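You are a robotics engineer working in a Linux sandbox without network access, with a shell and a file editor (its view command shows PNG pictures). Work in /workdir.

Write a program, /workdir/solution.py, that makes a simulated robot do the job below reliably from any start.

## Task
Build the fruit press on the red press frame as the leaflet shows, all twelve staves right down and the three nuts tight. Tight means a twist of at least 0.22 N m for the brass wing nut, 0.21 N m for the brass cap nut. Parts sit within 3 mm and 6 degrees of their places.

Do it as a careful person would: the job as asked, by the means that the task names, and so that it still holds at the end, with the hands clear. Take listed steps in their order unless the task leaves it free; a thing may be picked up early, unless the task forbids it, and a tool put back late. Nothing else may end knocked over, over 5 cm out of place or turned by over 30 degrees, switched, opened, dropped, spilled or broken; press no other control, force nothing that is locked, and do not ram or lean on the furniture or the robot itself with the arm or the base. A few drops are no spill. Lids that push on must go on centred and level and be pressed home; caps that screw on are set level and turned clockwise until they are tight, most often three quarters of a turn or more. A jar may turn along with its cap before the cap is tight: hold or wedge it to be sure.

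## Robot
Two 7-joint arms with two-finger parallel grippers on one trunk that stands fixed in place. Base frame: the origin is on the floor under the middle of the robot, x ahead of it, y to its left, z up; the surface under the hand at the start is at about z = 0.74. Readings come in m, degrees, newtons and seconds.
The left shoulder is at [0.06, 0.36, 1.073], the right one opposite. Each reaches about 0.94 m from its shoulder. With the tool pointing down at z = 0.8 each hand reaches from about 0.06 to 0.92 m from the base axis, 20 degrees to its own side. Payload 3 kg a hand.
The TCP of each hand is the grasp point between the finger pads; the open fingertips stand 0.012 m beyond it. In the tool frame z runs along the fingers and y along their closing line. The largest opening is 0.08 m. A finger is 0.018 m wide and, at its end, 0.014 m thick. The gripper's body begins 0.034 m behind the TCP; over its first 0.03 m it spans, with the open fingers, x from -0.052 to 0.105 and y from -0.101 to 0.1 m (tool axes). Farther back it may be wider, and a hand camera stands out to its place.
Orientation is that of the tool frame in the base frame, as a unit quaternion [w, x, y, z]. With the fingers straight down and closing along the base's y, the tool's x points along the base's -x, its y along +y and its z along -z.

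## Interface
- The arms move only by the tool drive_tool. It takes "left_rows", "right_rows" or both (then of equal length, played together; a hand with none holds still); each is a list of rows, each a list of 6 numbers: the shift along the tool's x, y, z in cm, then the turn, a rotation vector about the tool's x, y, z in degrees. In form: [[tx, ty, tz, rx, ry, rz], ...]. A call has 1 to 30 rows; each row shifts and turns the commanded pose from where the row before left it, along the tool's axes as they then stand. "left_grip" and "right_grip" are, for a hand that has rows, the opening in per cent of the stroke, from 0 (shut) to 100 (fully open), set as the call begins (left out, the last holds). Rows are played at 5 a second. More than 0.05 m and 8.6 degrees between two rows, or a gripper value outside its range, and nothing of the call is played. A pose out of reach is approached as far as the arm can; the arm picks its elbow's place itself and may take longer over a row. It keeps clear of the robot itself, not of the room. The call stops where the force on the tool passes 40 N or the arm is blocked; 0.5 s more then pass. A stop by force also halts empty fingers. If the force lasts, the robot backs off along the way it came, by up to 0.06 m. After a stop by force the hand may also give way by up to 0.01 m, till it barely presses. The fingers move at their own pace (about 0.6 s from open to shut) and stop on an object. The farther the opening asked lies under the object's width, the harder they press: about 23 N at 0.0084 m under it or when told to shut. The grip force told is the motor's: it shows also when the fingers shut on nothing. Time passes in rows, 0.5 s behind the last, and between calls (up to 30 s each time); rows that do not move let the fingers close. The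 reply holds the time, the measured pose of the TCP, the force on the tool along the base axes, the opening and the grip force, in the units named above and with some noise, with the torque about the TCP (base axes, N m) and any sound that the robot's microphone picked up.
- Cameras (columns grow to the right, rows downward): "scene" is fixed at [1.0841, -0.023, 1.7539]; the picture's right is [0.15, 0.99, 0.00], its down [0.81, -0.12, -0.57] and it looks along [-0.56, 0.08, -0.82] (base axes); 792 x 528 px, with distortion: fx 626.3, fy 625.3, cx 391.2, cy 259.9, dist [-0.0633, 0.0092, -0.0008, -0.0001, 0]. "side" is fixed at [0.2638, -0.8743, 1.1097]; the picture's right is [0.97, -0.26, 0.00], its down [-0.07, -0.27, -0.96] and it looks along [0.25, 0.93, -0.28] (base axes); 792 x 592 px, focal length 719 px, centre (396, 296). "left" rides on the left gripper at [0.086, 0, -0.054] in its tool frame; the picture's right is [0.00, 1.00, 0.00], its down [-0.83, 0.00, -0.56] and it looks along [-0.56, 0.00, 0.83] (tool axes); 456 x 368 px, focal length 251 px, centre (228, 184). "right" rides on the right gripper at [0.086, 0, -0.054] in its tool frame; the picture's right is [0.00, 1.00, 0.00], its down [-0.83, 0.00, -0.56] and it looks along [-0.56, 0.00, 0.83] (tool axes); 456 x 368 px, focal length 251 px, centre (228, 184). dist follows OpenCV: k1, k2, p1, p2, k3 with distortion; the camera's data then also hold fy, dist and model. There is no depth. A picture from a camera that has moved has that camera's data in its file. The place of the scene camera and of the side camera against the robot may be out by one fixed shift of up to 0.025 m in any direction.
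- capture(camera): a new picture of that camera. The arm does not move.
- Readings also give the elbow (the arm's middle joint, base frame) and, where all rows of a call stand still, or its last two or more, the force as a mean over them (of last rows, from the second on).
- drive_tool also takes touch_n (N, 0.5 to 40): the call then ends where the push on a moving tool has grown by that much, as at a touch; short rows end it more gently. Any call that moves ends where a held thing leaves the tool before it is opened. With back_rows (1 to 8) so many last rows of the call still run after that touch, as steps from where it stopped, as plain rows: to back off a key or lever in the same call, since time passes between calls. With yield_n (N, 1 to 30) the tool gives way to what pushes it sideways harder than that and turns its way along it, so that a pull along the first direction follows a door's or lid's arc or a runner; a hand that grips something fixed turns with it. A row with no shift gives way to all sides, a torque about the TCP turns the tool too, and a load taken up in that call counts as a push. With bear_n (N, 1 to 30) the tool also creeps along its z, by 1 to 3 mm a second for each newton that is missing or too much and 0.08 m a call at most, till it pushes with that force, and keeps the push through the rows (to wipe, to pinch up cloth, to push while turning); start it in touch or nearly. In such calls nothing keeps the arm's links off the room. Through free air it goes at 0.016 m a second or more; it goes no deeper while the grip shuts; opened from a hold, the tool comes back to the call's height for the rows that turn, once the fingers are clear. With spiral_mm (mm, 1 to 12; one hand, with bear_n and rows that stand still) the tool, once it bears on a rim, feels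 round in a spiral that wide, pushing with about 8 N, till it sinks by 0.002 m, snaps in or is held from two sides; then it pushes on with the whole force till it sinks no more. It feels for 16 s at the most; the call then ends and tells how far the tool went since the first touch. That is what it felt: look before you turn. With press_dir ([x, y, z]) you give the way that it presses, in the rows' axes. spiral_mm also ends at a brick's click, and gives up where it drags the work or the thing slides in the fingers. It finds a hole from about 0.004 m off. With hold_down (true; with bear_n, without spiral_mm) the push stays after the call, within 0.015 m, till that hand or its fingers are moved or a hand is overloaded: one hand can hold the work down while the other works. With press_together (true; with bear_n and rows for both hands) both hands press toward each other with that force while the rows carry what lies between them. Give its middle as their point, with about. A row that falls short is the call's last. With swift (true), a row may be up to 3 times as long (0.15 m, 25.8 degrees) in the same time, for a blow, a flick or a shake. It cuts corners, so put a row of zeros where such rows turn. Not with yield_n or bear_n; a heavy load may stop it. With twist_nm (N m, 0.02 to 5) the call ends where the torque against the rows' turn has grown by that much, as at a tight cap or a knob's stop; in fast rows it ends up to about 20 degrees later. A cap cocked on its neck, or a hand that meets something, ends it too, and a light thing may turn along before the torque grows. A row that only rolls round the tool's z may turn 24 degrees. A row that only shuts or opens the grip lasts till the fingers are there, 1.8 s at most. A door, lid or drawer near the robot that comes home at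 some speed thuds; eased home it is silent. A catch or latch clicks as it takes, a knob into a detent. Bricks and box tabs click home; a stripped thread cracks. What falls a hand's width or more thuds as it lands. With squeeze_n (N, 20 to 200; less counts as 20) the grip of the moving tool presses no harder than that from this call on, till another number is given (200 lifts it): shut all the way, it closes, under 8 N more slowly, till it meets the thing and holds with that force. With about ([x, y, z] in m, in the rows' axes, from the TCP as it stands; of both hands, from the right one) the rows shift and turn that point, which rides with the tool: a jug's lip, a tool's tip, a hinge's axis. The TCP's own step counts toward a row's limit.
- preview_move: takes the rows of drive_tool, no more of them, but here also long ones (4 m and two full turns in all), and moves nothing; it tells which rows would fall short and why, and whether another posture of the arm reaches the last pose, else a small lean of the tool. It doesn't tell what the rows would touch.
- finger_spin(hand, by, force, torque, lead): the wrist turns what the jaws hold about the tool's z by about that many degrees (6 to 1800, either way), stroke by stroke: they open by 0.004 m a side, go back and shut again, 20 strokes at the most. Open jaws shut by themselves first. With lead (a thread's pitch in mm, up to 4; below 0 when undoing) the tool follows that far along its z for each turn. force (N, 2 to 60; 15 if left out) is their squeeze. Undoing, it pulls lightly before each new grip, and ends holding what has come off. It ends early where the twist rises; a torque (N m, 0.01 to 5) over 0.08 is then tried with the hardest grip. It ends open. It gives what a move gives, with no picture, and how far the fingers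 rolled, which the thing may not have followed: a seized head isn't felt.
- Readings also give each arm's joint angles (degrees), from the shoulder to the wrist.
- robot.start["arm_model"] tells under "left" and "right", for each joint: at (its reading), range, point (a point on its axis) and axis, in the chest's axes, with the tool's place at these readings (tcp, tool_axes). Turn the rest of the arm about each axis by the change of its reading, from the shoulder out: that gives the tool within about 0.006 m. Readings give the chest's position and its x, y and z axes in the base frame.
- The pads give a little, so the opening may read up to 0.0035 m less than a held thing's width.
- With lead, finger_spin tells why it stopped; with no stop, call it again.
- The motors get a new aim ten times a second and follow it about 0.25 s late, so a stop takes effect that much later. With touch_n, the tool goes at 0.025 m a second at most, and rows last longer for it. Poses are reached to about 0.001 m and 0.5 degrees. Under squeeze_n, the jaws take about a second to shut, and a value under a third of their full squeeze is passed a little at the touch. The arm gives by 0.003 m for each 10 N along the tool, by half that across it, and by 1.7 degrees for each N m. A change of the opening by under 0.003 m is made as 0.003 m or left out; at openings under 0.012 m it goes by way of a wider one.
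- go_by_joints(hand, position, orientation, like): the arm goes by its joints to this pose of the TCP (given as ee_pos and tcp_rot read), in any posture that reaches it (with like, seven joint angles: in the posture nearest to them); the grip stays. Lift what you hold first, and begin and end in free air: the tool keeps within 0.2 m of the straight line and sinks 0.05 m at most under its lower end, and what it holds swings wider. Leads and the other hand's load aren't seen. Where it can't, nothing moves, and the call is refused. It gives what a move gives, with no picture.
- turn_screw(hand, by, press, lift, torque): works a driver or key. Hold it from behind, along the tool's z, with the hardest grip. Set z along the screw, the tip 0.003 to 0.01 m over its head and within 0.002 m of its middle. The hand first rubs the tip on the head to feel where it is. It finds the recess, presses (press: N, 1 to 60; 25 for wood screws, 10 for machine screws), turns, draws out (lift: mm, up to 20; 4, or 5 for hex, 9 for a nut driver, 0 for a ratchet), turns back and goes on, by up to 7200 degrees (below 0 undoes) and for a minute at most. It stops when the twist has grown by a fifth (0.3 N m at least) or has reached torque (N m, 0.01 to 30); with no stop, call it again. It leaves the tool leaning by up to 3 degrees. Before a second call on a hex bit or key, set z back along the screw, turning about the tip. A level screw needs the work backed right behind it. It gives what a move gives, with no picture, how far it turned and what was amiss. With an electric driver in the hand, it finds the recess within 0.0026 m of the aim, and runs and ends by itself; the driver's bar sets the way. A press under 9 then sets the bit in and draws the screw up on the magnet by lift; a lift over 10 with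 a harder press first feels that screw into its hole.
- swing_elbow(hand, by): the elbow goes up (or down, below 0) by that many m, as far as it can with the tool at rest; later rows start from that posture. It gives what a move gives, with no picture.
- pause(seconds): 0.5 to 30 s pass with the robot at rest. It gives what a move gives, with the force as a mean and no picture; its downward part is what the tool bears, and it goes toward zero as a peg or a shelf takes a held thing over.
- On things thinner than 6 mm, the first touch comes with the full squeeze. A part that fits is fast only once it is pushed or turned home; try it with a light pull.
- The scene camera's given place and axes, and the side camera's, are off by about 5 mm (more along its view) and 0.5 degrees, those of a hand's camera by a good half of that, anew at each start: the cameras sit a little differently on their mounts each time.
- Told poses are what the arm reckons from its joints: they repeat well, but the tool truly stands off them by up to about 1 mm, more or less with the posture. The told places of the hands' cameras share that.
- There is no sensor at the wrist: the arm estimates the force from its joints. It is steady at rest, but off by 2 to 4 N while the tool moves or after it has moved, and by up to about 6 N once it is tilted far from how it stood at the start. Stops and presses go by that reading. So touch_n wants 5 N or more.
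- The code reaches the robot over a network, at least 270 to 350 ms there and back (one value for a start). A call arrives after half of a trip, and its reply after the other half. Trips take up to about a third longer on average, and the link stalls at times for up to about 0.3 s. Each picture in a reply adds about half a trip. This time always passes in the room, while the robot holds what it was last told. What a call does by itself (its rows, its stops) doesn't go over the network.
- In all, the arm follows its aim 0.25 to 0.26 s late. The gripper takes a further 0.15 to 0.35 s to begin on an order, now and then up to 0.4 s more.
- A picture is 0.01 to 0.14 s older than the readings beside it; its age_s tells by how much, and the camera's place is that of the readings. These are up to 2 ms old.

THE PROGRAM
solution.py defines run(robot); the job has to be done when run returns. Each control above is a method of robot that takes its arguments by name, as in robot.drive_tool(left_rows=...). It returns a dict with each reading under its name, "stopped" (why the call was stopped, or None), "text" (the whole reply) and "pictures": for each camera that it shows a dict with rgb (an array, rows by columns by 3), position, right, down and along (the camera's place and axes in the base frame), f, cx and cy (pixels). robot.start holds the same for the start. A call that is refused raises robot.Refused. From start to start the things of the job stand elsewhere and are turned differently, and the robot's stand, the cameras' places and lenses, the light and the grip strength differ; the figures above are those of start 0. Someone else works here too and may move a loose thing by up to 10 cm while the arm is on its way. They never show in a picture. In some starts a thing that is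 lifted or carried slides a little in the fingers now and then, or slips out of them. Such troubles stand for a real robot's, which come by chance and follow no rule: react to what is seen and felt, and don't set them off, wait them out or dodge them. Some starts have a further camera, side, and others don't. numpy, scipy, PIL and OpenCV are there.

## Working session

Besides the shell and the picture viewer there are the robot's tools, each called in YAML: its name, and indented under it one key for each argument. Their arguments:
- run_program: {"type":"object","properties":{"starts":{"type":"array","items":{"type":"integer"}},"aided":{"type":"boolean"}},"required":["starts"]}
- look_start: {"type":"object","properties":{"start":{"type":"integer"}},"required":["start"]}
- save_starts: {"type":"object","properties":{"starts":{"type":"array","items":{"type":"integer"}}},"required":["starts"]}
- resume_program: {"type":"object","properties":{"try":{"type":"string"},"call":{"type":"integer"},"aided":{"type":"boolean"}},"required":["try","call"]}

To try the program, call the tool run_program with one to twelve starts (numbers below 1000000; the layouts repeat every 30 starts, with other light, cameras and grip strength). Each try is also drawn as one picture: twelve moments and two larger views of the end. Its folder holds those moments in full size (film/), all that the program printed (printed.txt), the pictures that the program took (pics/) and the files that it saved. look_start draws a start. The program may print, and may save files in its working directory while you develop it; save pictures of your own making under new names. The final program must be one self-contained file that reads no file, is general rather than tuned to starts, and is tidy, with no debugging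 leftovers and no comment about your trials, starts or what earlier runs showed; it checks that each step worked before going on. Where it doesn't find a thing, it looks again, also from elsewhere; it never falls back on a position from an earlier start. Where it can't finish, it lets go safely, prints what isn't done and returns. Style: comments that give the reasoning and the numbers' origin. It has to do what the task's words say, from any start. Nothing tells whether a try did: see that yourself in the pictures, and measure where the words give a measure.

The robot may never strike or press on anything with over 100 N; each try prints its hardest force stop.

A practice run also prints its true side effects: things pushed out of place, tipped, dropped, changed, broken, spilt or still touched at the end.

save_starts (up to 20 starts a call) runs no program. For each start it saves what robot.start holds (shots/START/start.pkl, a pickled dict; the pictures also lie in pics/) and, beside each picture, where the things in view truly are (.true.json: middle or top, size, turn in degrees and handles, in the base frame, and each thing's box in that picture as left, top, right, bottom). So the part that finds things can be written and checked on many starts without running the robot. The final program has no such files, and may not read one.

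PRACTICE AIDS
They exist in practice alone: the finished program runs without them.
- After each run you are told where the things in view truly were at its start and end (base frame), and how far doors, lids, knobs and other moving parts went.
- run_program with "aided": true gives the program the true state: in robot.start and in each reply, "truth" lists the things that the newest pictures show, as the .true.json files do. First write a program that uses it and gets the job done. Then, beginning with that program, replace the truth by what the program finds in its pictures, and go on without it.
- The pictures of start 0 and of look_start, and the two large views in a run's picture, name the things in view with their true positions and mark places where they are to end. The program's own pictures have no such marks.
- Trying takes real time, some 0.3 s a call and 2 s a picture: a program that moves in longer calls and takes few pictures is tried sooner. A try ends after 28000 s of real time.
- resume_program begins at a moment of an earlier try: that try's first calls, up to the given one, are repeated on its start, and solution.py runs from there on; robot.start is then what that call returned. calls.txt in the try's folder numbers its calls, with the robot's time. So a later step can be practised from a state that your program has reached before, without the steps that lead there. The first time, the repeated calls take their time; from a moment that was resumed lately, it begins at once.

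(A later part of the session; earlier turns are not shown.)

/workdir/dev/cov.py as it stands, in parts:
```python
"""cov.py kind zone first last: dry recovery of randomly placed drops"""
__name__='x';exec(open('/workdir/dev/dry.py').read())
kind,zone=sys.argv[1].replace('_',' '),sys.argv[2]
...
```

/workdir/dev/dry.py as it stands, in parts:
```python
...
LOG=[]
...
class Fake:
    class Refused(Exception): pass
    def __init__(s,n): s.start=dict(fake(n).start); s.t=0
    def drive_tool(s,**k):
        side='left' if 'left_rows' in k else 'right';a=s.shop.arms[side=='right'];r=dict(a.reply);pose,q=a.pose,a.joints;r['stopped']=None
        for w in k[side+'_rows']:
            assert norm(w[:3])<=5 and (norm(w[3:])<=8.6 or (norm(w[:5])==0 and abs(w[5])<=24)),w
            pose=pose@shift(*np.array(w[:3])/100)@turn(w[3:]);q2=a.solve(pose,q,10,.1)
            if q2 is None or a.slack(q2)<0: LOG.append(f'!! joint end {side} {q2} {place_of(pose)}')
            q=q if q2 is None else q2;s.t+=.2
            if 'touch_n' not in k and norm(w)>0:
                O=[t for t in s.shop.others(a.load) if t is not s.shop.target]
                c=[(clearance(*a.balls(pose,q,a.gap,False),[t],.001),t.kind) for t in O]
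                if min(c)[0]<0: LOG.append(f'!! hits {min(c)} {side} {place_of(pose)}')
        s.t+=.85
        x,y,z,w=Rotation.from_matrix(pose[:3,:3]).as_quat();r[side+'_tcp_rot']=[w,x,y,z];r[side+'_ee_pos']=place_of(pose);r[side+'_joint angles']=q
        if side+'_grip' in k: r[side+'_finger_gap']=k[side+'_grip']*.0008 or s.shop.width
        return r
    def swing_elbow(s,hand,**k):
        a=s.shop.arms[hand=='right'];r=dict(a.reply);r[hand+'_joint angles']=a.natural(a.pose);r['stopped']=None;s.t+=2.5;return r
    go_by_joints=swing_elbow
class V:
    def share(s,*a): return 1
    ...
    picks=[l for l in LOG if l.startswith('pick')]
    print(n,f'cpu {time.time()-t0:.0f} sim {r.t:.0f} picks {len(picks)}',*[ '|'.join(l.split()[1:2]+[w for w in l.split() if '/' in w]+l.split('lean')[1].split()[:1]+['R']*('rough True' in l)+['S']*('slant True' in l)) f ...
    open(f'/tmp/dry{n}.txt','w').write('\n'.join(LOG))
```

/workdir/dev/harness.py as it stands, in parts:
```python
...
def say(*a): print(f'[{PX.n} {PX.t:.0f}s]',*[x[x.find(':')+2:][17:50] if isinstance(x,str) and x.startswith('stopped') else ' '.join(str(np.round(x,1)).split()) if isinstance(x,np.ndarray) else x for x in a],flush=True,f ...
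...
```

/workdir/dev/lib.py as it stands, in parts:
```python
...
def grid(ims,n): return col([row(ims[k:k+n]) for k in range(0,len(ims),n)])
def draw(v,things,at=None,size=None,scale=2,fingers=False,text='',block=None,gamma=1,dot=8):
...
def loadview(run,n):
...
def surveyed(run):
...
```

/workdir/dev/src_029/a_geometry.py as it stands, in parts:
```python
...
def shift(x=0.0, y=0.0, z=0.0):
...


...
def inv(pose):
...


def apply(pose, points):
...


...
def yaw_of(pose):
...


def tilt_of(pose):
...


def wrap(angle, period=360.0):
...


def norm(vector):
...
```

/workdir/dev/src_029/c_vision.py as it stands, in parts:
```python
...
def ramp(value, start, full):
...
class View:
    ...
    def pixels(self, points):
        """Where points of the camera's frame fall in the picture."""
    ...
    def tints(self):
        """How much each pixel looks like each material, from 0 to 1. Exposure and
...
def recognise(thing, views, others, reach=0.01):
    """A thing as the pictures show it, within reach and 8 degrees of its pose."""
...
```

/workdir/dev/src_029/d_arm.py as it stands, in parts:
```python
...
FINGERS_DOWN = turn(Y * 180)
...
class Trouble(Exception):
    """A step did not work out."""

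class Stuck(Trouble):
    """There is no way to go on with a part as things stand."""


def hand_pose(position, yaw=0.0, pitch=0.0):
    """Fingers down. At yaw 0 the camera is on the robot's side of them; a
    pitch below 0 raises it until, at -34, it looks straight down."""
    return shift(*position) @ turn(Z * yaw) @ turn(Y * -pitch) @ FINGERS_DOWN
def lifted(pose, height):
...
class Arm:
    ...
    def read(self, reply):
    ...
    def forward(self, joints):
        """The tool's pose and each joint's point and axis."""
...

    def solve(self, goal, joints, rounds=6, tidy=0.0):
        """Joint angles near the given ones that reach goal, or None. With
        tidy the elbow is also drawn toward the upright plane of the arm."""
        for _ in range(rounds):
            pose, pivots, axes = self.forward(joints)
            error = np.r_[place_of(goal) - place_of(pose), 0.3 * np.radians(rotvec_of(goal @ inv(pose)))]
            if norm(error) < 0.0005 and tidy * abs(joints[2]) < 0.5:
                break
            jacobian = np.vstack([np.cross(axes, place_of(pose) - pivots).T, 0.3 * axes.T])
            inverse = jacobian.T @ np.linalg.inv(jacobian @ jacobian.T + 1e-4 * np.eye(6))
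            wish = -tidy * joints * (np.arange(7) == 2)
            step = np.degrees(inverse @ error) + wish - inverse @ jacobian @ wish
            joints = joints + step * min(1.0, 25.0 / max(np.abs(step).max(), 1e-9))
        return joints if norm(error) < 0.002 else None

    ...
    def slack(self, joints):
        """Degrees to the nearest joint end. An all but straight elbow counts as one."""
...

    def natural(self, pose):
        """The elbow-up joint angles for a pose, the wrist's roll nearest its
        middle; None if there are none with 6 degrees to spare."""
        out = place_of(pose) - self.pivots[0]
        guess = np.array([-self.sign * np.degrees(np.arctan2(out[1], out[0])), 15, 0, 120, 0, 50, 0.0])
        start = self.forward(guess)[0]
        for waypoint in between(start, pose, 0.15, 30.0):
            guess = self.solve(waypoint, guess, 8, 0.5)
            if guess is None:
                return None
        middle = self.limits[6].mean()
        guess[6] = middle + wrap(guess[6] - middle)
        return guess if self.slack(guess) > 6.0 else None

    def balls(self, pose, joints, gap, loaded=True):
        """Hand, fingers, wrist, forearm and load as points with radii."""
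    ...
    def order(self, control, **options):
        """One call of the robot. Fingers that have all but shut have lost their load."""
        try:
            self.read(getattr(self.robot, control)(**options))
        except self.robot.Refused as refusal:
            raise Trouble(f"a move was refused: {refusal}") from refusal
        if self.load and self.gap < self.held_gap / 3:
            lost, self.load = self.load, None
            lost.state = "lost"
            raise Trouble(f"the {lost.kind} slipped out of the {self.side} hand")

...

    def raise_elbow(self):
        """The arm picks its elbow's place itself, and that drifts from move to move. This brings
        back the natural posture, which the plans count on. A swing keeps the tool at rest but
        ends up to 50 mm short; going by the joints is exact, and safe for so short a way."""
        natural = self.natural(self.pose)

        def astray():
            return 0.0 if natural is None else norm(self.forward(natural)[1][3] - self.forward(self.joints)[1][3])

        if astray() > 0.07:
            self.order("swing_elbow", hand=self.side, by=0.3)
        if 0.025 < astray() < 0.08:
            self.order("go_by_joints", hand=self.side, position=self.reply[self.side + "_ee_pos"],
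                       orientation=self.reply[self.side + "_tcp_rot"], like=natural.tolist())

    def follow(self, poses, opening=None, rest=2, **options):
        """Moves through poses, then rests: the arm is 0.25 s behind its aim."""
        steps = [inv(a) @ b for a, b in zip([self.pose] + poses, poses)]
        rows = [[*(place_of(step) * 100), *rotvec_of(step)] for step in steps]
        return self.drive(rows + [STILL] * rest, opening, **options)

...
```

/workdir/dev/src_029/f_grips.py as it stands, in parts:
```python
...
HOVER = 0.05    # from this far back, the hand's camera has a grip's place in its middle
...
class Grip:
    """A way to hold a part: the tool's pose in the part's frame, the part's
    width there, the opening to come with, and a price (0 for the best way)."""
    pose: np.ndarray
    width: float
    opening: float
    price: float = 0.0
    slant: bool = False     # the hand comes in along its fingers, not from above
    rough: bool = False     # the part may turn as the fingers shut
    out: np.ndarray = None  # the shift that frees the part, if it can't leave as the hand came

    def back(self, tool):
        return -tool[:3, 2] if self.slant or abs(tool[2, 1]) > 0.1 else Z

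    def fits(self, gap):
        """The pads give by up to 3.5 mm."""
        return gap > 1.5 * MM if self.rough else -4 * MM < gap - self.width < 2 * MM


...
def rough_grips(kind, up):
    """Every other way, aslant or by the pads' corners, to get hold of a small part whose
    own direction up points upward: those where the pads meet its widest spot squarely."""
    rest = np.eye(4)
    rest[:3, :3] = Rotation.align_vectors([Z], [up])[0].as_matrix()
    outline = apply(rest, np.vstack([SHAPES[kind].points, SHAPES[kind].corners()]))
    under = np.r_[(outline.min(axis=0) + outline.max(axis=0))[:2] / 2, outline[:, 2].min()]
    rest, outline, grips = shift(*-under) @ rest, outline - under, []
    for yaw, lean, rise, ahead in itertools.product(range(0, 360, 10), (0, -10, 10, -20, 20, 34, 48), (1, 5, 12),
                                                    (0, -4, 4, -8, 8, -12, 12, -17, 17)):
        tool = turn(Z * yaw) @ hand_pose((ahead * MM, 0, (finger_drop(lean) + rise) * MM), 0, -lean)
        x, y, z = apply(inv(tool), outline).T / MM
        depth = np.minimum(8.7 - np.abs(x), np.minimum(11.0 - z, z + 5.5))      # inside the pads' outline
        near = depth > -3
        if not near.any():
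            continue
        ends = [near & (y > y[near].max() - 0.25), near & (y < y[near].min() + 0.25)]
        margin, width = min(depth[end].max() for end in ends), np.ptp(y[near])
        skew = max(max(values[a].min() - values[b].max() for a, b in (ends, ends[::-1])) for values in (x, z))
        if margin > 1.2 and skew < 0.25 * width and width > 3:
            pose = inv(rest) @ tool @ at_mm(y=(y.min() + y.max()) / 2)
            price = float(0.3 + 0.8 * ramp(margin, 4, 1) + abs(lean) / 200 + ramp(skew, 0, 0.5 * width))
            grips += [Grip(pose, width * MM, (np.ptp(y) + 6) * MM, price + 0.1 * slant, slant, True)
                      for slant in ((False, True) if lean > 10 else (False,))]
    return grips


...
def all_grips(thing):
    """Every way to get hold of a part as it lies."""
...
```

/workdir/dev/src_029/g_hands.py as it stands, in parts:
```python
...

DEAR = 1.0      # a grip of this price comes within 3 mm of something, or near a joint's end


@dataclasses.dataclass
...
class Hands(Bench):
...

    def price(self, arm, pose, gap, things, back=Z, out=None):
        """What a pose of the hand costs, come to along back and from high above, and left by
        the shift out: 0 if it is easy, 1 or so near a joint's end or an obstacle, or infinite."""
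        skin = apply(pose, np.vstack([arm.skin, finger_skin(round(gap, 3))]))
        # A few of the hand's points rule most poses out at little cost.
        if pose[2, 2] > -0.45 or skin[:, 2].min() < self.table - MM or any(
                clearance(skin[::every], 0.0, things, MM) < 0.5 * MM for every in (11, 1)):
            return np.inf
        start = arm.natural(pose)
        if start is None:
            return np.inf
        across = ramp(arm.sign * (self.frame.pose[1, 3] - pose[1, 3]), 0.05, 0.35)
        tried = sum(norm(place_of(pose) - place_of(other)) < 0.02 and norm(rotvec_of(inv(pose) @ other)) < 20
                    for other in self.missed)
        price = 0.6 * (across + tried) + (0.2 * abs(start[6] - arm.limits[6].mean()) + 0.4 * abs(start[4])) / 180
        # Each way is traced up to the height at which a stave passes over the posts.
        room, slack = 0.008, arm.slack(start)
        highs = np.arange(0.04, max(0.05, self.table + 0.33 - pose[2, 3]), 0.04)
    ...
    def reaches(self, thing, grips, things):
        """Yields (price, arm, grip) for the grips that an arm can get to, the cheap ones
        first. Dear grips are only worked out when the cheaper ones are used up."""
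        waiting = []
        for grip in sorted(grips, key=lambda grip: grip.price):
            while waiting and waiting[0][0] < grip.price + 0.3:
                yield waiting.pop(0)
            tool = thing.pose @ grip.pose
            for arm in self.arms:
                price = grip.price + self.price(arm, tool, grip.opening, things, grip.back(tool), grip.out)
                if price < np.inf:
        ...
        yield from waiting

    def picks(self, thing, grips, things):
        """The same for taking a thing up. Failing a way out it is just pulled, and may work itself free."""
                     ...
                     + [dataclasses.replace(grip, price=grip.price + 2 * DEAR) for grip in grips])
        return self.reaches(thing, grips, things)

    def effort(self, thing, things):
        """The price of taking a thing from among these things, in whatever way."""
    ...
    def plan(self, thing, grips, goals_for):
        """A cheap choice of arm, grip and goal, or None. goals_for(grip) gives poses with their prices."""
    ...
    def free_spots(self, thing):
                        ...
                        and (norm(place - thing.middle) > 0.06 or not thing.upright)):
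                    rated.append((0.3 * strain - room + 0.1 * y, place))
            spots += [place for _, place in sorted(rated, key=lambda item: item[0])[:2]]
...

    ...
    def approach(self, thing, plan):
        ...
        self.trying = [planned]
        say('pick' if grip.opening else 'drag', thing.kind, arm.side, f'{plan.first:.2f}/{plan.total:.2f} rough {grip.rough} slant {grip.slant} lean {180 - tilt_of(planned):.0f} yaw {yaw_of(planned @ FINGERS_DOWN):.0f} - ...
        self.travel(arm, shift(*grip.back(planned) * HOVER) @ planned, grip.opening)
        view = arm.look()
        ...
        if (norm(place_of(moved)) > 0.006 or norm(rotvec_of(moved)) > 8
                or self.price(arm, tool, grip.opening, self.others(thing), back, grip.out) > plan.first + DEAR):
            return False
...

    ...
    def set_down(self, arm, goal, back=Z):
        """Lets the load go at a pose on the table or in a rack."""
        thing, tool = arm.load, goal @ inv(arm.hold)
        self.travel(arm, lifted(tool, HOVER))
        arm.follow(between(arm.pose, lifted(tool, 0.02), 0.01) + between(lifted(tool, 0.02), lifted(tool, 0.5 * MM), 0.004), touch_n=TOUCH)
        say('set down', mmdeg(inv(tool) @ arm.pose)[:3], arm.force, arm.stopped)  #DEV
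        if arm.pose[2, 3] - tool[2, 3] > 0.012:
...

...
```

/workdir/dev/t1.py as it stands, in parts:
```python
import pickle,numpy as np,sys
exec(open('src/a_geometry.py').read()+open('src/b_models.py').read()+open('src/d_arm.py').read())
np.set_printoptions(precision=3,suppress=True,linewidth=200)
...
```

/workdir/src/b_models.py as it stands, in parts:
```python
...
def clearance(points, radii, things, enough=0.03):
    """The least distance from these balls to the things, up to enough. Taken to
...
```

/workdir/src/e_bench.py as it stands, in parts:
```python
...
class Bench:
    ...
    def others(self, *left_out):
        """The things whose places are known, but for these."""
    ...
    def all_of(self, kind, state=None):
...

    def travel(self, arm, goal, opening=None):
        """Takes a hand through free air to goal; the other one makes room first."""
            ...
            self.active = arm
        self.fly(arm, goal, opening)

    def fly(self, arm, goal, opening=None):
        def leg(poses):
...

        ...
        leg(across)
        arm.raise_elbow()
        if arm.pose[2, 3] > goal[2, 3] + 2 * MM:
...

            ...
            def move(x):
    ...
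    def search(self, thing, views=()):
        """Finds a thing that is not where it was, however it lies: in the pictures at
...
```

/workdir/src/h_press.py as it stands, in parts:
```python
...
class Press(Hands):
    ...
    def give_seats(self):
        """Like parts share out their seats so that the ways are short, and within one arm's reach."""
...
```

```bash
cd /workdir; for d in runs/026_* runs/029_*; do awk -v D=$(basename $d) '/slipped out/ {s=$0; want=1} want && /\] close/ {c=$0} want && /\] (pick|drag)/ {print D, s, "=>", c; want=0; c=""} END {if (want) print D, s, "=> END", c}' $d/say.txt; done | sed 's/TROUBLE the //; s/slipped out of the//; s/\[[0-9]* [0-9]*s\] close//' | cut -c1-170
```

```text
026_start31 [55 142s] stave  left hand =>  5 [-101.3 152.6 6. ] tilt 90 0.69/0.88
026_start31 [190 474s] stave  right hand =>  5 [ -93. -214.6 62.8] tilt 180 0.77/0.70
026_start31 [364 918s] stave  right hand =>  5 [ -55.1 -214.3 64. ] tilt 172 0.71/0.78
026_start31 [411 1046s] stave  right hand =>  4 [ -2.1 -214.1 64.1] tilt 0 0.80/0.79
026_start31 [454 1154s] stave  right hand =>  5 [ 37.2 -215. 64.1] tilt 8 0.76/0.75
026_start43 [45 128s] stave  right hand =>  5 [-180.8 149.2 17.6] tilt 100 0.75/0.92
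026_start43 [80 215s] stave  left hand =>  5 [-195.3 126.9 4.4] tilt 90 0.78/0.92
026_start43 [142 374s] stave  right hand =>  5 [-92.1 215.5 62.7] tilt 180 0.82/0.81
026_start43 [194 507s] stave  right hand =>  5 [-47. 214.6 63.2] tilt 0 0.81/0.78
026_start43 [229 592s] stave  left hand =>  5 [-54.2 214.7 63.2] tilt 172 0.85/0.79
026_start43 [316 812s] stave  left hand =>  5 [ 38.5 215.1 63. ] tilt 8 0.83/0.82
026_start43 [368 933s] stave  left hand =>  5 [ 55.2 167.5 4.8] tilt 90 0.76/0.90
026_start43 [498 1241s] stave  right hand =>  5 [ 138.1 -222.5 4.6] tilt 90 0.71/0.92
026_start43 [574 1402s] stave  right hand =>  5 [ 95.9 -210.4 67.4] tilt 21 0.51/0.51
026_start64 [98 259s] stave  left hand =>  5 [ 82.6 109.2 5.4] tilt 90 0.69/0.90
029_start33 [58 150s] stave  left hand =>  5 [-140.2 216.3 64.4] tilt 0 0.86/0.88
029_start41 [203 512s] stave  left hand =>  5 [ -93.7 -214.6 63.7] tilt 0 0.74/0.83
029_start41 [275 681s] stave  right hand =>  5 [ -1.4 -215. 63.9] tilt 179 0.70/0.79
029_start46 [277 656s] collar  right hand =>  5 [-159.6 22.2 4.2] tilt 0 0.80/0.68
029_start47 [377 976s] collar  right hand =>  5 [ -59.8 -369.6 3.5] tilt 2 0.79/0.69
029_start47 [446 1140s] wing nut  right hand =>  5 [ -67.8 -406.1 7.4] tilt 91 0.63/0.82
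029_start47 [773 1826s] cap nut  right hand =>  5 [ 2.9 -452.3 11.6] tilt 78 0.61/0.80
029_start48 [103 264s] stave  left hand =>  5 [ -3.2 215.5 64.6] tilt 0 0.79/0.87
029_start48 [738 1776s] cap nut  right hand =>  5 [-111.2 -380.5 13.1] tilt 93 0.81/0.84
029_start48 [835 2020s] cap nut  right hand =>  5 [ 167.2 -478.8 14.9] tilt 180 0.86/0.75
029_start49 [195 459s] stave  right hand =>  4 [ -3. -215.2 63.4] tilt 0 0.76/0.79
```

```bash
cd /workdir; cp -r src dev/src_ctx9a; python3 - <<'E'
import re
def sub(f,a,b,n=1):
    s=open(f).read(); assert s.count(a)==n,(f,a,s.count(a)); open(f,'w').write(s.replace(a,b))
f='src/d_arm.py'
sub(f,'''class Stuck(Trouble):
    """There is no way to go on with a part as things stand."""
''','''class Stuck(Trouble):
    """There is no way to go on with a part as things stand."""


class Refusal(Trouble):
    """The robot would not make a move."""
''')
sub(f,'''    def solve(self, goal, joints, rounds=6, tidy=0.0):
        """Joint angles near the given ones that reach goal, or None. With
        tidy the elbow is also drawn toward the upright plane of the arm."""''','''    def solve(self, goal, joints, rounds=6, tidy=0.0, swivel=0.0):
        """Joint angles near the given ones that reach goal, or None. With tidy the
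        upper arm's roll is also drawn toward swivel; at 0 the elbow is at its highest."""''')
sub(f,"tidy * abs(joints[2]) < 0.5","tidy * abs(joints[2] - swivel) < 0.5")
sub(f,"wish = -tidy * joints * (np.arange(7) == 2)","wish = tidy * (swivel - joints) * (np.arange(7) == 2)")
sub(f,'''    def natural(self, pose):
        """The elbow-up joint angles for a pose, the wrist's roll nearest its
        middle; None if there are none with 6 degrees to spare."""''','''    def natural(self, pose, swivel=0.0):
        """The joint angles for a pose with the elbow up, or swivelled out from there, and the
        wrist's roll nearest its middle; None if there are none with 6 degrees to spare."""''')
sub(f,'''        guess[6] = middle + wrap(guess[6] - middle)
''','''        guess[6] = middle + wrap(guess[6] - middle)
        if swivel and self.slack(guess) > 6.0:
            guess = self.solve(pose, guess, 20, 0.7, swivel)
''')
sub(f,'raise Trouble(f"a move was refused: {refusal}") from refusal','raise Refusal(f"a move was refused: {refusal}") from refusal')
s=open(f).read()
a=s.index('    def raise_elbow(self):');b=s.index('    def follow(')
s=s[:a]+'''    def place_elbow(self, swivel=0.0):
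        """The arm picks its elbow's place itself, and that drifts from move to move. This brings
        back the posture that the plans count on. A swing keeps the tool at rest but ends up to
        50 mm short; going by the joints is exact, and keeps the tool near in steps of 80 mm."""
        pose = {"position": self.reply[self.side + "_ee_pos"], "orientation": self.reply[self.side + "_tcp_rot"]}
        posture = self.natural(self.pose, swivel)

        def astray():
            return 0.0 if posture is None else norm(self.forward(posture)[1][3] - self.forward(self.joints)[1][3])

        with contextlib.suppress(Refusal):
            if astray() > 0.07 and not swivel:
                self.order("swing_elbow", hand=self.side, by=0.3)
            for _ in range(4):
                if astray() > 0.025 and abs(posture[6] - self.joints[6]) < 90:
                    like = self.joints + (posture - self.joints) / np.ceil(astray() / 0.08)
                    self.order("go_by_joints", hand=self.side, like=like.tolist(), **pose)
                    say('elbow', swivel, self.joints, round(astray(), 3))  #DEV

'''+s[b:]
open(f,'w').write(s)
f='src/e_bench.py'
sub(f,"def travel(self, arm, goal, opening=None):","def travel(self, arm, goal, opening=None, swivel=0.0):")
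sub(f,"        self.fly(arm, goal, opening)\n\n    def fly(self, arm, goal, opening=None):","        self.fly(arm, goal, opening, swivel)\n\n    def fly(self, arm, goal, opening=None, swivel=0.0):")
sub(f,"arm.raise_elbow()","arm.place_elbow(swivel)")
E
grep -h -A1 "go_by_joints\|swing_elbow" runs/029_start49/log.txt | cut -c1-260 | tail -12; cat runs/029_*/log.txt | grep -c go_by_joints;  cat runs/029_*/log.txt | grep -c swing_elbow; cat runs/029_*/log.txt | wc -l; grep -n "refused" -B4 runs/029_start49/say.txt | cut -c1-200
```

```text
3837 9715.1 drive_tool {'right_grip': 100.0, 'right_rows': 4} [0.5228, -0.0003, 0.92] gap 0.0798 F [0.4, 0.3, 0.3] T [-0.02, 0.01, 0.04] None | []
--
3849 9748.2 go_by_joints {'hand': 'right', 'position': [0.5789, -0.444, 0.9078], 'orientation': [-0.002, -0.5, 0.866, 0.0], 'like': [-9.955296962325681, 10.436369601386867, 0.7879688553228137, 131.89189552713074, -0.46923865417929267, 37.85209560727712, -68.82
3850 9748.2 capture {'camera': 'right'} None gap None F None T None None | []
--
3858 9772.9 go_by_joints {'hand': 'right', 'position': [0.7031, -0.3976, 0.9112], 'orientation': [-0.002, 1.0, -0.003, 0.0], 'like': [-2.419491583599143, 27.0777682664596, -1.0555774460191842, 105.38479270361707, 0.9588550756937417, 47.55862909238162, -183.675
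3859 9772.9 capture {'camera': 'right'} None gap None F None T None None | []
--
3864 9787.6 go_by_joints {'hand': 'right', 'position': [0.6536, -0.4103, 0.9817], 'orientation': [-0.183, 0.488, 0.846, 0.11], 'like': [-9.728724810462294, 22.333579780498983, -0.8923140186950137, 100.16108501118067, 19.808115537075896, 74.75845498996115, 41.1
3865 9789.4 drive_tool {'right_grip': 100.0, 'right_rows': 5} [0.6543, -0.4095, 0.9187] gap 0.0798 F [0.9, 2.3, 1.8] T [-0.25, 0.21, 0.05] None | []
--
3868 9797.5 go_by_joints {'hand': 'right', 'position': [0.4195, -0.5807, 1.1502], 'orientation': [0.0, 0.002, 1.0, 0.002], 'like': [-31.46332604040101, -24.670765373080815, -0.13415404065842643, 132.22161200217897, 0.14574630611886705, 72.5625648214002, -31.41
1099
229
14284
228-[481 1074s] inspect wing nut [ -0.4 0.2 -0. -0. -0.1 123.4] e0.80 c0.64
229-[481 1074s] pick wing nut right 1.37/1.61 rough False slant False lean 48 yaw -121 -> 135 tilt 90 -> 22 
230-[484 1086s] spot wing nut ['0.77/0.90', '0.77/0.90'] [-0.8 0.4 -1.5 0. 1.9 -0. ]
231-[487 1093s] grasp [0. 0.1 0.5] gap 0.0407 of 0.0412 [3.2 1.7 3.4] 25.0
232:[492 1106s] TROUBLE a move was refused: it found no way there; nothing moved
```

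```bash
cd /workdir; cat > dev/ed.py <<'E'
def sub(f,a,b,n=1):
    f='/workdir/src/'+[x for x in __import__('os').listdir('/workdir/src') if x.startswith(f+'_')][0]
    s=open(f).read(); assert s.count(a)==n,(f,a,s.count(a)); open(f,'w').write(s.replace(a,b))
E
python3 - <<'E'
exec(open('/workdir/dev/ed.py').read())
sub('d',"if astray() > 0.025 and abs(posture[6] - self.joints[6]) < 90:","if astray() > 0.025:")
sub('f','''    out: np.ndarray = None  # the shift that frees the part, if it can't leave as the hand came
''','''    out: np.ndarray = None  # the shift that frees the part, if it can't leave as the hand came
    swivel: float = 0.0     # the upper arm's roll, to keep the wrist off a post or the bar
''')
sub('f',"price = float(0.3 + 0.8 * ramp(margin, 4, 1) + abs(lean) / 200 + ramp(skew, 0, 0.5 * width))",
"""# A single wing is a poor hold: the nut twists out of it.
            price = float(0.3 + 0.8 * ramp(margin, 4, 1) + abs(lean) / 200 + ramp(skew, 0, 0.5 * width) + 1.5 * (width < 12))""")
sub('g',"def price(self, arm, pose, gap, things, back=Z, out=None):","def price(self, arm, pose, gap, things, back=Z, out=None, swivel=0.0):")
sub('g',"start = arm.natural(pose)\n","start = arm.natural(pose, swivel)\n")
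sub('g','''        waiting = []
        for grip in sorted(grips, key=lambda grip: grip.price):''','''        waiting = []
        for grip in sorted(grips, key=lambda grip: grip.price):''')
sub('g',"price = grip.price + self.price(arm, tool, grip.opening, things, grip.back(tool), grip.out)","price = grip.price + self.price(arm, tool, grip.opening, things, grip.back(tool), grip.out, grip.swivel)")
sub('g','''        return self.reaches(thing, grips, things)

    def effort''','''        return self.reaches(thing, [dataclasses.replace(grip, swivel=swivel, price=grip.price + bool(swivel) * (0.6 + abs(swivel) / 100))
                                    for grip in grips for swivel in SWIVELS], things)

    def effort''')
sub('g',"""DEAR = 1.0      # a grip of this price comes within 3 mm of something, or near a joint's end
""","""DEAR = 1.0      # a grip of this price comes within 3 mm of something, or near a joint's end
SWIVELS = (0, 20, -20, 40, -40)
""")
sub('g',"self.travel(arm, shift(*grip.back(planned) * HOVER) @ planned, grip.opening)","self.travel(arm, shift(*grip.back(planned) * HOVER) @ planned, grip.opening, grip.swivel)")
sub('g',"self.others(thing), back, grip.out) > plan.first + DEAR):","self.others(thing), back, grip.out, grip.swivel) > plan.first + DEAR):")
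sub('g',"""tilt {tilt_of(thing.pose):.0f} -> {tilt_of(plan.goal):.0f}', ''""","""tilt {tilt_of(thing.pose):.0f} -> {tilt_of(plan.goal):.0f}', f'swivel {grip.swivel}' * bool(grip.swivel), ''""")
sub('g','''        thing, tool = arm.load, goal @ inv(arm.hold)
        self.travel(arm, lifted(tool, HOVER))
''','''        thing, tool = arm.load, goal @ inv(arm.hold)
        swivel = min(SWIVELS, key=lambda swivel: abs(swivel) / 20 + self.price(arm, tool, arm.gap, self.others(thing), swivel=swivel))
        self.travel(arm, lifted(tool, HOVER), swivel=swivel)
''')
sub('g',"rated.append((0.3 * strain - room + 0.1 * y, place))","rated.append((0.3 * strain - room + 0.1 * y + 0.5 * max(0.0, -0.1 - x), place))")
E
cat > dev/t26.py <<'E'
exec(open('/workdir/dev/lib.py').read())
s,V=surveyed('029_start44');c=s.all_of('collar')[1];s.give_seats();t0=time.time()
for p,a,g in itertools.islice(s.picks(c,all_grips(c),s.others(c)),8):
    tool=c.pose@g.pose;q0,q=a.natural(tool),a.natural(tool,g.swivel)
    P,r=a.balls(tool,q,g.opening,False)
    print(round(p,2),a.side,g.swivel,round(180-tilt_of(tool)),round(yaw_of(tool@FINGERS_DOWN)),q0.round(),q.round(),(a.forward(q)[1][3]-a.forward(q0)[1][3]).round(3),round(clearance(P[-10:],r[-10:],s.others(c))*1000),round(time.time()-t0))
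E
export OMP_NUM_THREADS=1; python3 dev/t26.py & python3 - <<'E'
s=open('/workdir/dev/dry.py').read()
s=s.replace("    go_by_joints=swing_elbow\n","""    def go_by_joints(s,hand,like,**k):
        a=s.shop.arms[hand=='right'];r=dict(a.reply);r[hand+'_joint angles']=q=a.solve(a.pose,np.array(like),20);r['stopped']=None;s.t+=2.5
        if q is None: LOG.append('!! like fails');r[hand+'_joint angles']=a.joints
        return r
""").replace("q2=a.solve(pose,q,10,.1)","q2=a.solve(pose,q,10,.02)").replace("['S']*('slant True' in l))","['S']*('slant True' in l)+['SW']*('swivel' in l))")
open('/workdir/dev/dry.py','w').write(s)
E
python3 dev/dry.py 14; wait
```

```text
1.98 right 40 0 30 [26. 58.  0. 77. -0. 45. -3.] [ -1.  67.  39.  75. -46.  54.  18.] [ 0.038 -0.093 -0.035] 12 11
2.15 right 40 0 15 [27. 58. -1. 77.  1. 45. 11.] [ -1.  67.  39.  75. -46.  54.  33.] [ 0.04  -0.095 -0.035] 12 12
2.16 right 40 0 20 [27. 58. -0. 76.  1. 46.  6.] [ -1.  67.  39.  74. -46.  55.  27.] [ 0.039 -0.092 -0.034] 11 13
2.17 right 40 0 20 [27. 59. -0. 75.  1. 47.  6.] [ -0.  68.  39.  72. -45.  56.  27.] [ 0.038 -0.09  -0.034] 9 13
2.15 right 40 0 30 [26. 57.  0. 78. -0. 45. -3.] [ -1.  66.  39.  75. -46.  54.  17.] [ 0.039 -0.093 -0.035] 12 14
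2.15 right 40 0 30 [26. 58.  0. 76. -0. 46. -3.] [ -1.  67.  39.  74. -46.  55.  17.] [ 0.038 -0.09  -0.034] 10 14
2.15 right 40 0 30 [26. 59.  0. 75. -0. 47. -3.] [ -0.  68.  39.  72. -45.  56.  17.] [ 0.037 -0.088 -0.034] 8 14
2.26 right 40 0 10 [27. 59. -1. 75.  1. 47. 16.] [ -0.  68.  39.  72. -45.  56.  37.] [ 0.038 -0.091 -0.034] 10 15
14 cpu 74 sim 766 picks 24 collar|2.03/2.23|0|SW stave|1.06/1.23|20 collar|1.03/1.14|20|R wing|1.31/1.54|48|R !! hits (-0.002473148047924041, 'frame') right [ 0.712 -0.035  0.763]
```

```bash
cd /workdir; python3 - <<'E'
exec(open('/workdir/dev/ed.py').read())
sub('g',"SWIVELS = (0, 20, -20, 40, -40)","SWIVELS = (0, 25, -25, 50, -50)")
sub('g',"bool(swivel) * (0.6 + abs(swivel) / 100)","bool(swivel) * (0.6 + abs(swivel) / 150)")
E
export OMP_NUM_THREADS=1; python3 dev/t26.py | head -4 & timeout 570 python3 dev/t18.py $(cd runs; ls -d 029_* 026_* | head -22) ; wait
```

```text
026_start100 11s leaf 0.66/0.76 hea 0.84 cag 0.65 han 0.57(0.32) cap 0.70(0.40) win 0.76(0.68) win 0.68(0.34) col 0.75(0.66) col 0.66(0.29)
1.94 right 50 0 30 [26. 58.  0. 77. -0. 45. -3.] [ -7.  72.  49.  74. -57.  59.  21.] [ 0.044 -0.113 -0.055] 19 10
2.11 right 50 0 15 [27. 58. -1. 77.  1. 45. 11.] [ -7.  72.  49.  74. -57.  59.  36.] [ 0.045 -0.116 -0.055] 19 12
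2.13 right 50 0 20 [27. 58. -0. 76.  1. 46.  6.] [ -6.  72.  49.  73. -57.  60.  31.] [ 0.044 -0.112 -0.054] 18 12
2.13 right 50 0 20 [27. 59. -0. 75.  1. 47.  6.] [ -6.  73.  49.  71. -57.  60.  30.] [ 0.043 -0.109 -0.053] 16 12
026_start31 12s leaf 0.74/0.74 hea 0.86 cag 0.73 han 0.56(0.31) cap 0.73(0.41) win 0.73(0.66) win 0.66(0.29) col 0.75(0.70) col 0.70(0.70)
026_start32 11s leaf 0.72/0.78 hea 0.70 cag 0.71 han 0.57(0.29) cap 0.78(0.41) win 0.77(0.75) win 0.75(0.33) col 0.79(0.77) col 0.77(0.33)
026_start38 11s leaf 0.77/0.75 hea 0.87 cag 0.74 han 0.60(0.31) cap 0.76(0.41) win 0.79(0.77) win 0.77(0.34) col 0.84(0.79) col 0.79(0.35)
026_start39 11s leaf 0.79/0.73 hea 0.88 cag 0.74 han 0.58(0.37) cap 0.76(0.43) win 0.76(0.69) win 0.69(0.34) col 0.82(0.77) col 0.77(0.37)
026_start43 11s leaf 0.79/0.74 hea 0.86 cag 0.78 han 0.65(0.35) cap 0.75(0.45) win 0.78(0.76) win 0.76(0.40) col 0.82(0.71) col 0.71(0.35)
026_start45 11s leaf 0.78/0.75 hea 0.85 cag 0.66 han 0.55(0.32) cap 0.76(0.42) win 0.74(0.71) win 0.71(0.31) col 0.79(0.79) col 0.79(0.36)
026_start52 9s leaf 0.78/0.74 hea 0.79 cag 0.67 han 0.60(0.30) cap 0.71(0.45) win 0.76(0.74) win 0.74(0.35) col 0.75(0.73) col 0.73(0.36)
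026_start57 11s leaf 0.72/0.76 hea 0.79 cag 0.71 han 0.57(0.34) cap 0.73(0.43) win 0.77(0.76) win 0.76(0.33) col 0.83(0.74) col 0.74(0.32)
026_start64 12s leaf 0.70/0.70 hea 0.87 cag 0.73 han 0.61(0.29) cap 0.80(0.44) win 0.79(0.78) win 0.78(0.40) col 0.80(0.76) col 0.76(0.33)
029_start30 11s leaf 0.71/0.76 hea 0.84 cag 0.75 han 0.61(0.31) cap 0.76(0.44) win 0.78(0.76) win 0.76(0.39) col 0.76(0.72) col 0.72(0.39)
029_start33 11s leaf 0.76/0.77 hea 0.82 cag 0.74 han 0.68(0.31) cap 0.77(0.46) win 0.79(0.72) win 0.72(0.41) col 0.81(0.73) col 0.73(0.35)
029_start35 12s leaf 0.84/0.78 hea 0.80 cag 0.63 han 0.55(0.31) cap 0.75(0.43) win 0.78(0.73) win 0.73(0.29) col 0.77(0.76) col 0.76(0.31)
029_start36 13s leaf 0.84/0.72 hea 0.85 cag 0.74 han 0.60(0.31) cap 0.76(0.45) win 0.75(0.62) win 0.62(0.36) col 0.80(0.77) col 0.77(0.36)
029_start37 11s leaf 0.77/0.78 hea 0.87 cag 0.70 han 0.56(0.28) cap 0.76(0.46) win 0.76(0.76) win 0.76(0.36) col 0.78(0.75) col 0.75(0.37)
029_start41 13s leaf 0.81/0.78 hea 0.84 cag 0.67 han 0.54(0.28) cap 0.70(0.45) win 0.74(0.71) win 0.71(0.36) col 0.75(0.75) col 0.75(0.38)
029_start42 11s leaf 0.79/0.77 hea 0.86 cag 0.73 han 0.61(0.32) cap 0.75(0.46) win 0.77(0.76) win 0.76(0.38) col 0.79(0.74) col 0.74(0.38)
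029_start44 12s leaf 0.79/0.75 hea 0.84 cag 0.67 han 0.57(0.36) cap 0.72(0.46) win 0.75(0.75) win 0.75(0.33) col 0.82(0.72) col 0.72(0.30)
029_start46 12s leaf 0.85/0.70 hea 0.88 cag 0.75 han 0.55(0.34) cap 0.76(0.45) win 0.75(0.74) win 0.74(0.34) col 0.79(0.78) col 0.78(0.37)
029_start47 12s leaf 0.80/0.72 hea 0.85 cag 0.68 han 0.61(0.38) cap 0.70(0.41) win 0.76(0.68) win 0.68(0.35) col 0.74(0.49) col 0.49(0.44)
029_start48 12s leaf 0.87/0.79 hea 0.86 cag 0.70 han 0.58(0.30) cap 0.76(0.44) win 0.79(0.74) win 0.74(0.36) col 0.81(0.79) col 0.79(0.37)
029_start49 12s leaf 0.69/0.80 hea 0.62 cag 0.61 han 0.49(0.32) cap 0.80(0.37) win 0.75(0.74) win 0.74(0.33) col 0.79(0.73) col 0.73(0.34)
```

```bash
cd /workdir; python3 - <<'E'
import glob,re,collections,numpy as np
D=collections.defaultdict(list)
for f in sorted(glob.glob('runs/029_*/say.txt')):
    run=f.split('/')[1][-2:]
    for l in open(f):
        m=re.search(r'\] spot ([a-z ]+) \[(.*?)\] ',l)
        if m:
            c=max((tuple(map(float,x.strip(" '").split('/'))) for x in m[2].split(',')),key=sum);D['spot',m[1]].append((*c,run))
        m=re.search(r'\] inspect ([a-z ]+) \[.* e([\d.]+) c([\d.]+)',l)
        if m: D['insp',m[1]].append((float(m[2]),float(m[3]),run))
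for k,v in sorted(D.items()):
    v=sorted(v,key=lambda x:x[0]+x[1]);print(k,len(v),'med',np.median([x[:2] for x in v],axis=0),*[f'{a}/{b}@{r}' for a,b,r in v[:9]])
E
```

```text
('insp', 'cage') 12 med [0.785 0.72 ] 0.64/0.67@41 0.69/0.72@49 0.74/0.68@46 0.71/0.72@35 0.77/0.69@47 0.72/0.75@37 0.84/0.66@36 0.8/0.72@48 0.86/0.67@33
('insp', 'cap nut') 20 med [0.735 0.815] 0.7/0.72@36 0.67/0.78@30 0.72/0.74@47 0.67/0.81@35 0.75/0.73@41 0.76/0.72@46 0.74/0.75@42 0.78/0.71@48 0.76/0.74@33
('insp', 'collar') 23 med [0.74 0.51] 0.74/0.32@41 0.7/0.37@37 0.62/0.47@44 0.62/0.49@35 0.68/0.45@47 0.73/0.42@36 0.72/0.43@41 0.83/0.35@42 0.69/0.51@35
('insp', 'handle') 10 med [0.8   0.765] 0.8/0.61@42 0.75/0.68@41 0.73/0.75@35 0.72/0.76@37 0.8/0.76@47 0.8/0.78@46 0.84/0.77@30 0.84/0.78@33 0.83/0.81@36
('insp', 'head') 12 med [0.81 0.82] 0.72/0.81@35 0.77/0.83@44 0.78/0.82@47 0.8/0.82@30 0.81/0.82@36 0.81/0.82@41 0.81/0.82@49 0.83/0.83@33 0.84/0.82@42
('insp', 'stave') 144 med [0.75 0.8 ] 0.52/0.66@35 0.57/0.63@47 0.65/0.62@41 0.61/0.67@30 0.64/0.66@41 0.68/0.65@35 0.69/0.65@47 0.54/0.81@37 0.69/0.67@47
('insp', 'wing nut') 49 med [0.76 0.54] 0.69/0.1@42 0.76/0.08@42 0.75/0.11@42 0.74/0.14@42 0.72/0.17@42 0.81/0.11@42 0.81/0.14@42 0.81/0.18@42 0.83/0.33@42
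('spot', 'cage') 12 med [0.77 0.81] 0.64/0.82@41 0.69/0.8@35 0.7/0.82@37 0.71/0.81@49 0.74/0.81@46 0.76/0.81@47 0.78/0.82@42 0.82/0.8@33 0.83/0.79@44
('spot', 'cap nut') 56 med [0.75 0.82] 0.44/0.72@48 0.44/0.77@48 0.68/0.66@44 0.61/0.75@48 0.73/0.64@41 0.72/0.66@44 0.76/0.62@48 0.54/0.85@30 0.75/0.65@44
('spot', 'collar') 66 med [0.75 0.67] 0.0/0.0@47 0.7/0.0@44 0.69/0.01@47 0.71/0.0@44 0.71/0.01@47 0.74/0.0@44 0.78/0.0@42 0.78/0.0@48 0.74/0.17@48
('spot', 'handle') 42 med [0.66  0.525] 0.49/0.52@41 0.53/0.51@41 0.51/0.53@44 0.53/0.51@49 0.53/0.52@44 0.54/0.52@44 0.56/0.51@47 0.55/0.53@41 0.59/0.5@47
('spot', 'head') 27 med [0.84 0.91] 0.57/0.91@41 0.71/0.88@49 0.7/0.92@41 0.81/0.82@33 0.79/0.91@42 0.8/0.91@42 0.82/0.9@30 0.82/0.9@35 0.85/0.88@48
('spot', 'stave') 177 med [0.78 0.89] 0.69/0.5@41 0.67/0.52@41 0.62/0.58@41 0.64/0.57@41 0.65/0.58@49 0.81/0.43@42 0.68/0.57@41 0.68/0.57@41 0.42/0.85@41
('spot', 'wing nut') 138 med [0.73 0.82] 0.08/0.0@48 0.12/0.0@30 0.16/0.0@30 0.32/0.38@36 0.45/0.48@36 0.58/0.51@30 0.42/0.74@42 0.72/0.48@30 0.63/0.61@37
```

```bash
cd /workdir; cat > dev/t27.py <<'E'
exec(open('/workdir/dev/lib.py').read())
import re
ims=[]
for run in ('029_start41','029_start49','029_start44','029_start33'):
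    n=[int(l[1:].split()[0]) for l in open(f'/workdir/runs/{run}/say.txt') if 'spot handle' in l][0]
    v,T=loadview(run,n);h=[t for t in T if t.kind=='handle'][0];O=[t for t in T if t is not h and t.state!='lost']
    s=recognise(h,[v],O)
    ims.append(draw(v,[],h.middle,(200,170),2,text=f'{run} {s.edges:.2f}/{s.colour:.2f}',gamma=.7))
    ims.append(draw(v,[s],h.middle,(200,170),2,gamma=.7,dot=6))
    o=np.round(v.pixels(apply(inv(v.camera),h.middle))-np.array((200,170))/2)
    ims.append(cv2.warpAffine(np.dstack([(v.tints['black']*255).astype('u1')]*3),np.array([[2,0,-o[0]*2],[0,2,-o[1]*2]],float),(400,340)))
cv2.imwrite('/workdir/v/s.png',grid(ims,3))
E
python3 dev/t27.py
```

```text
(no output)
```

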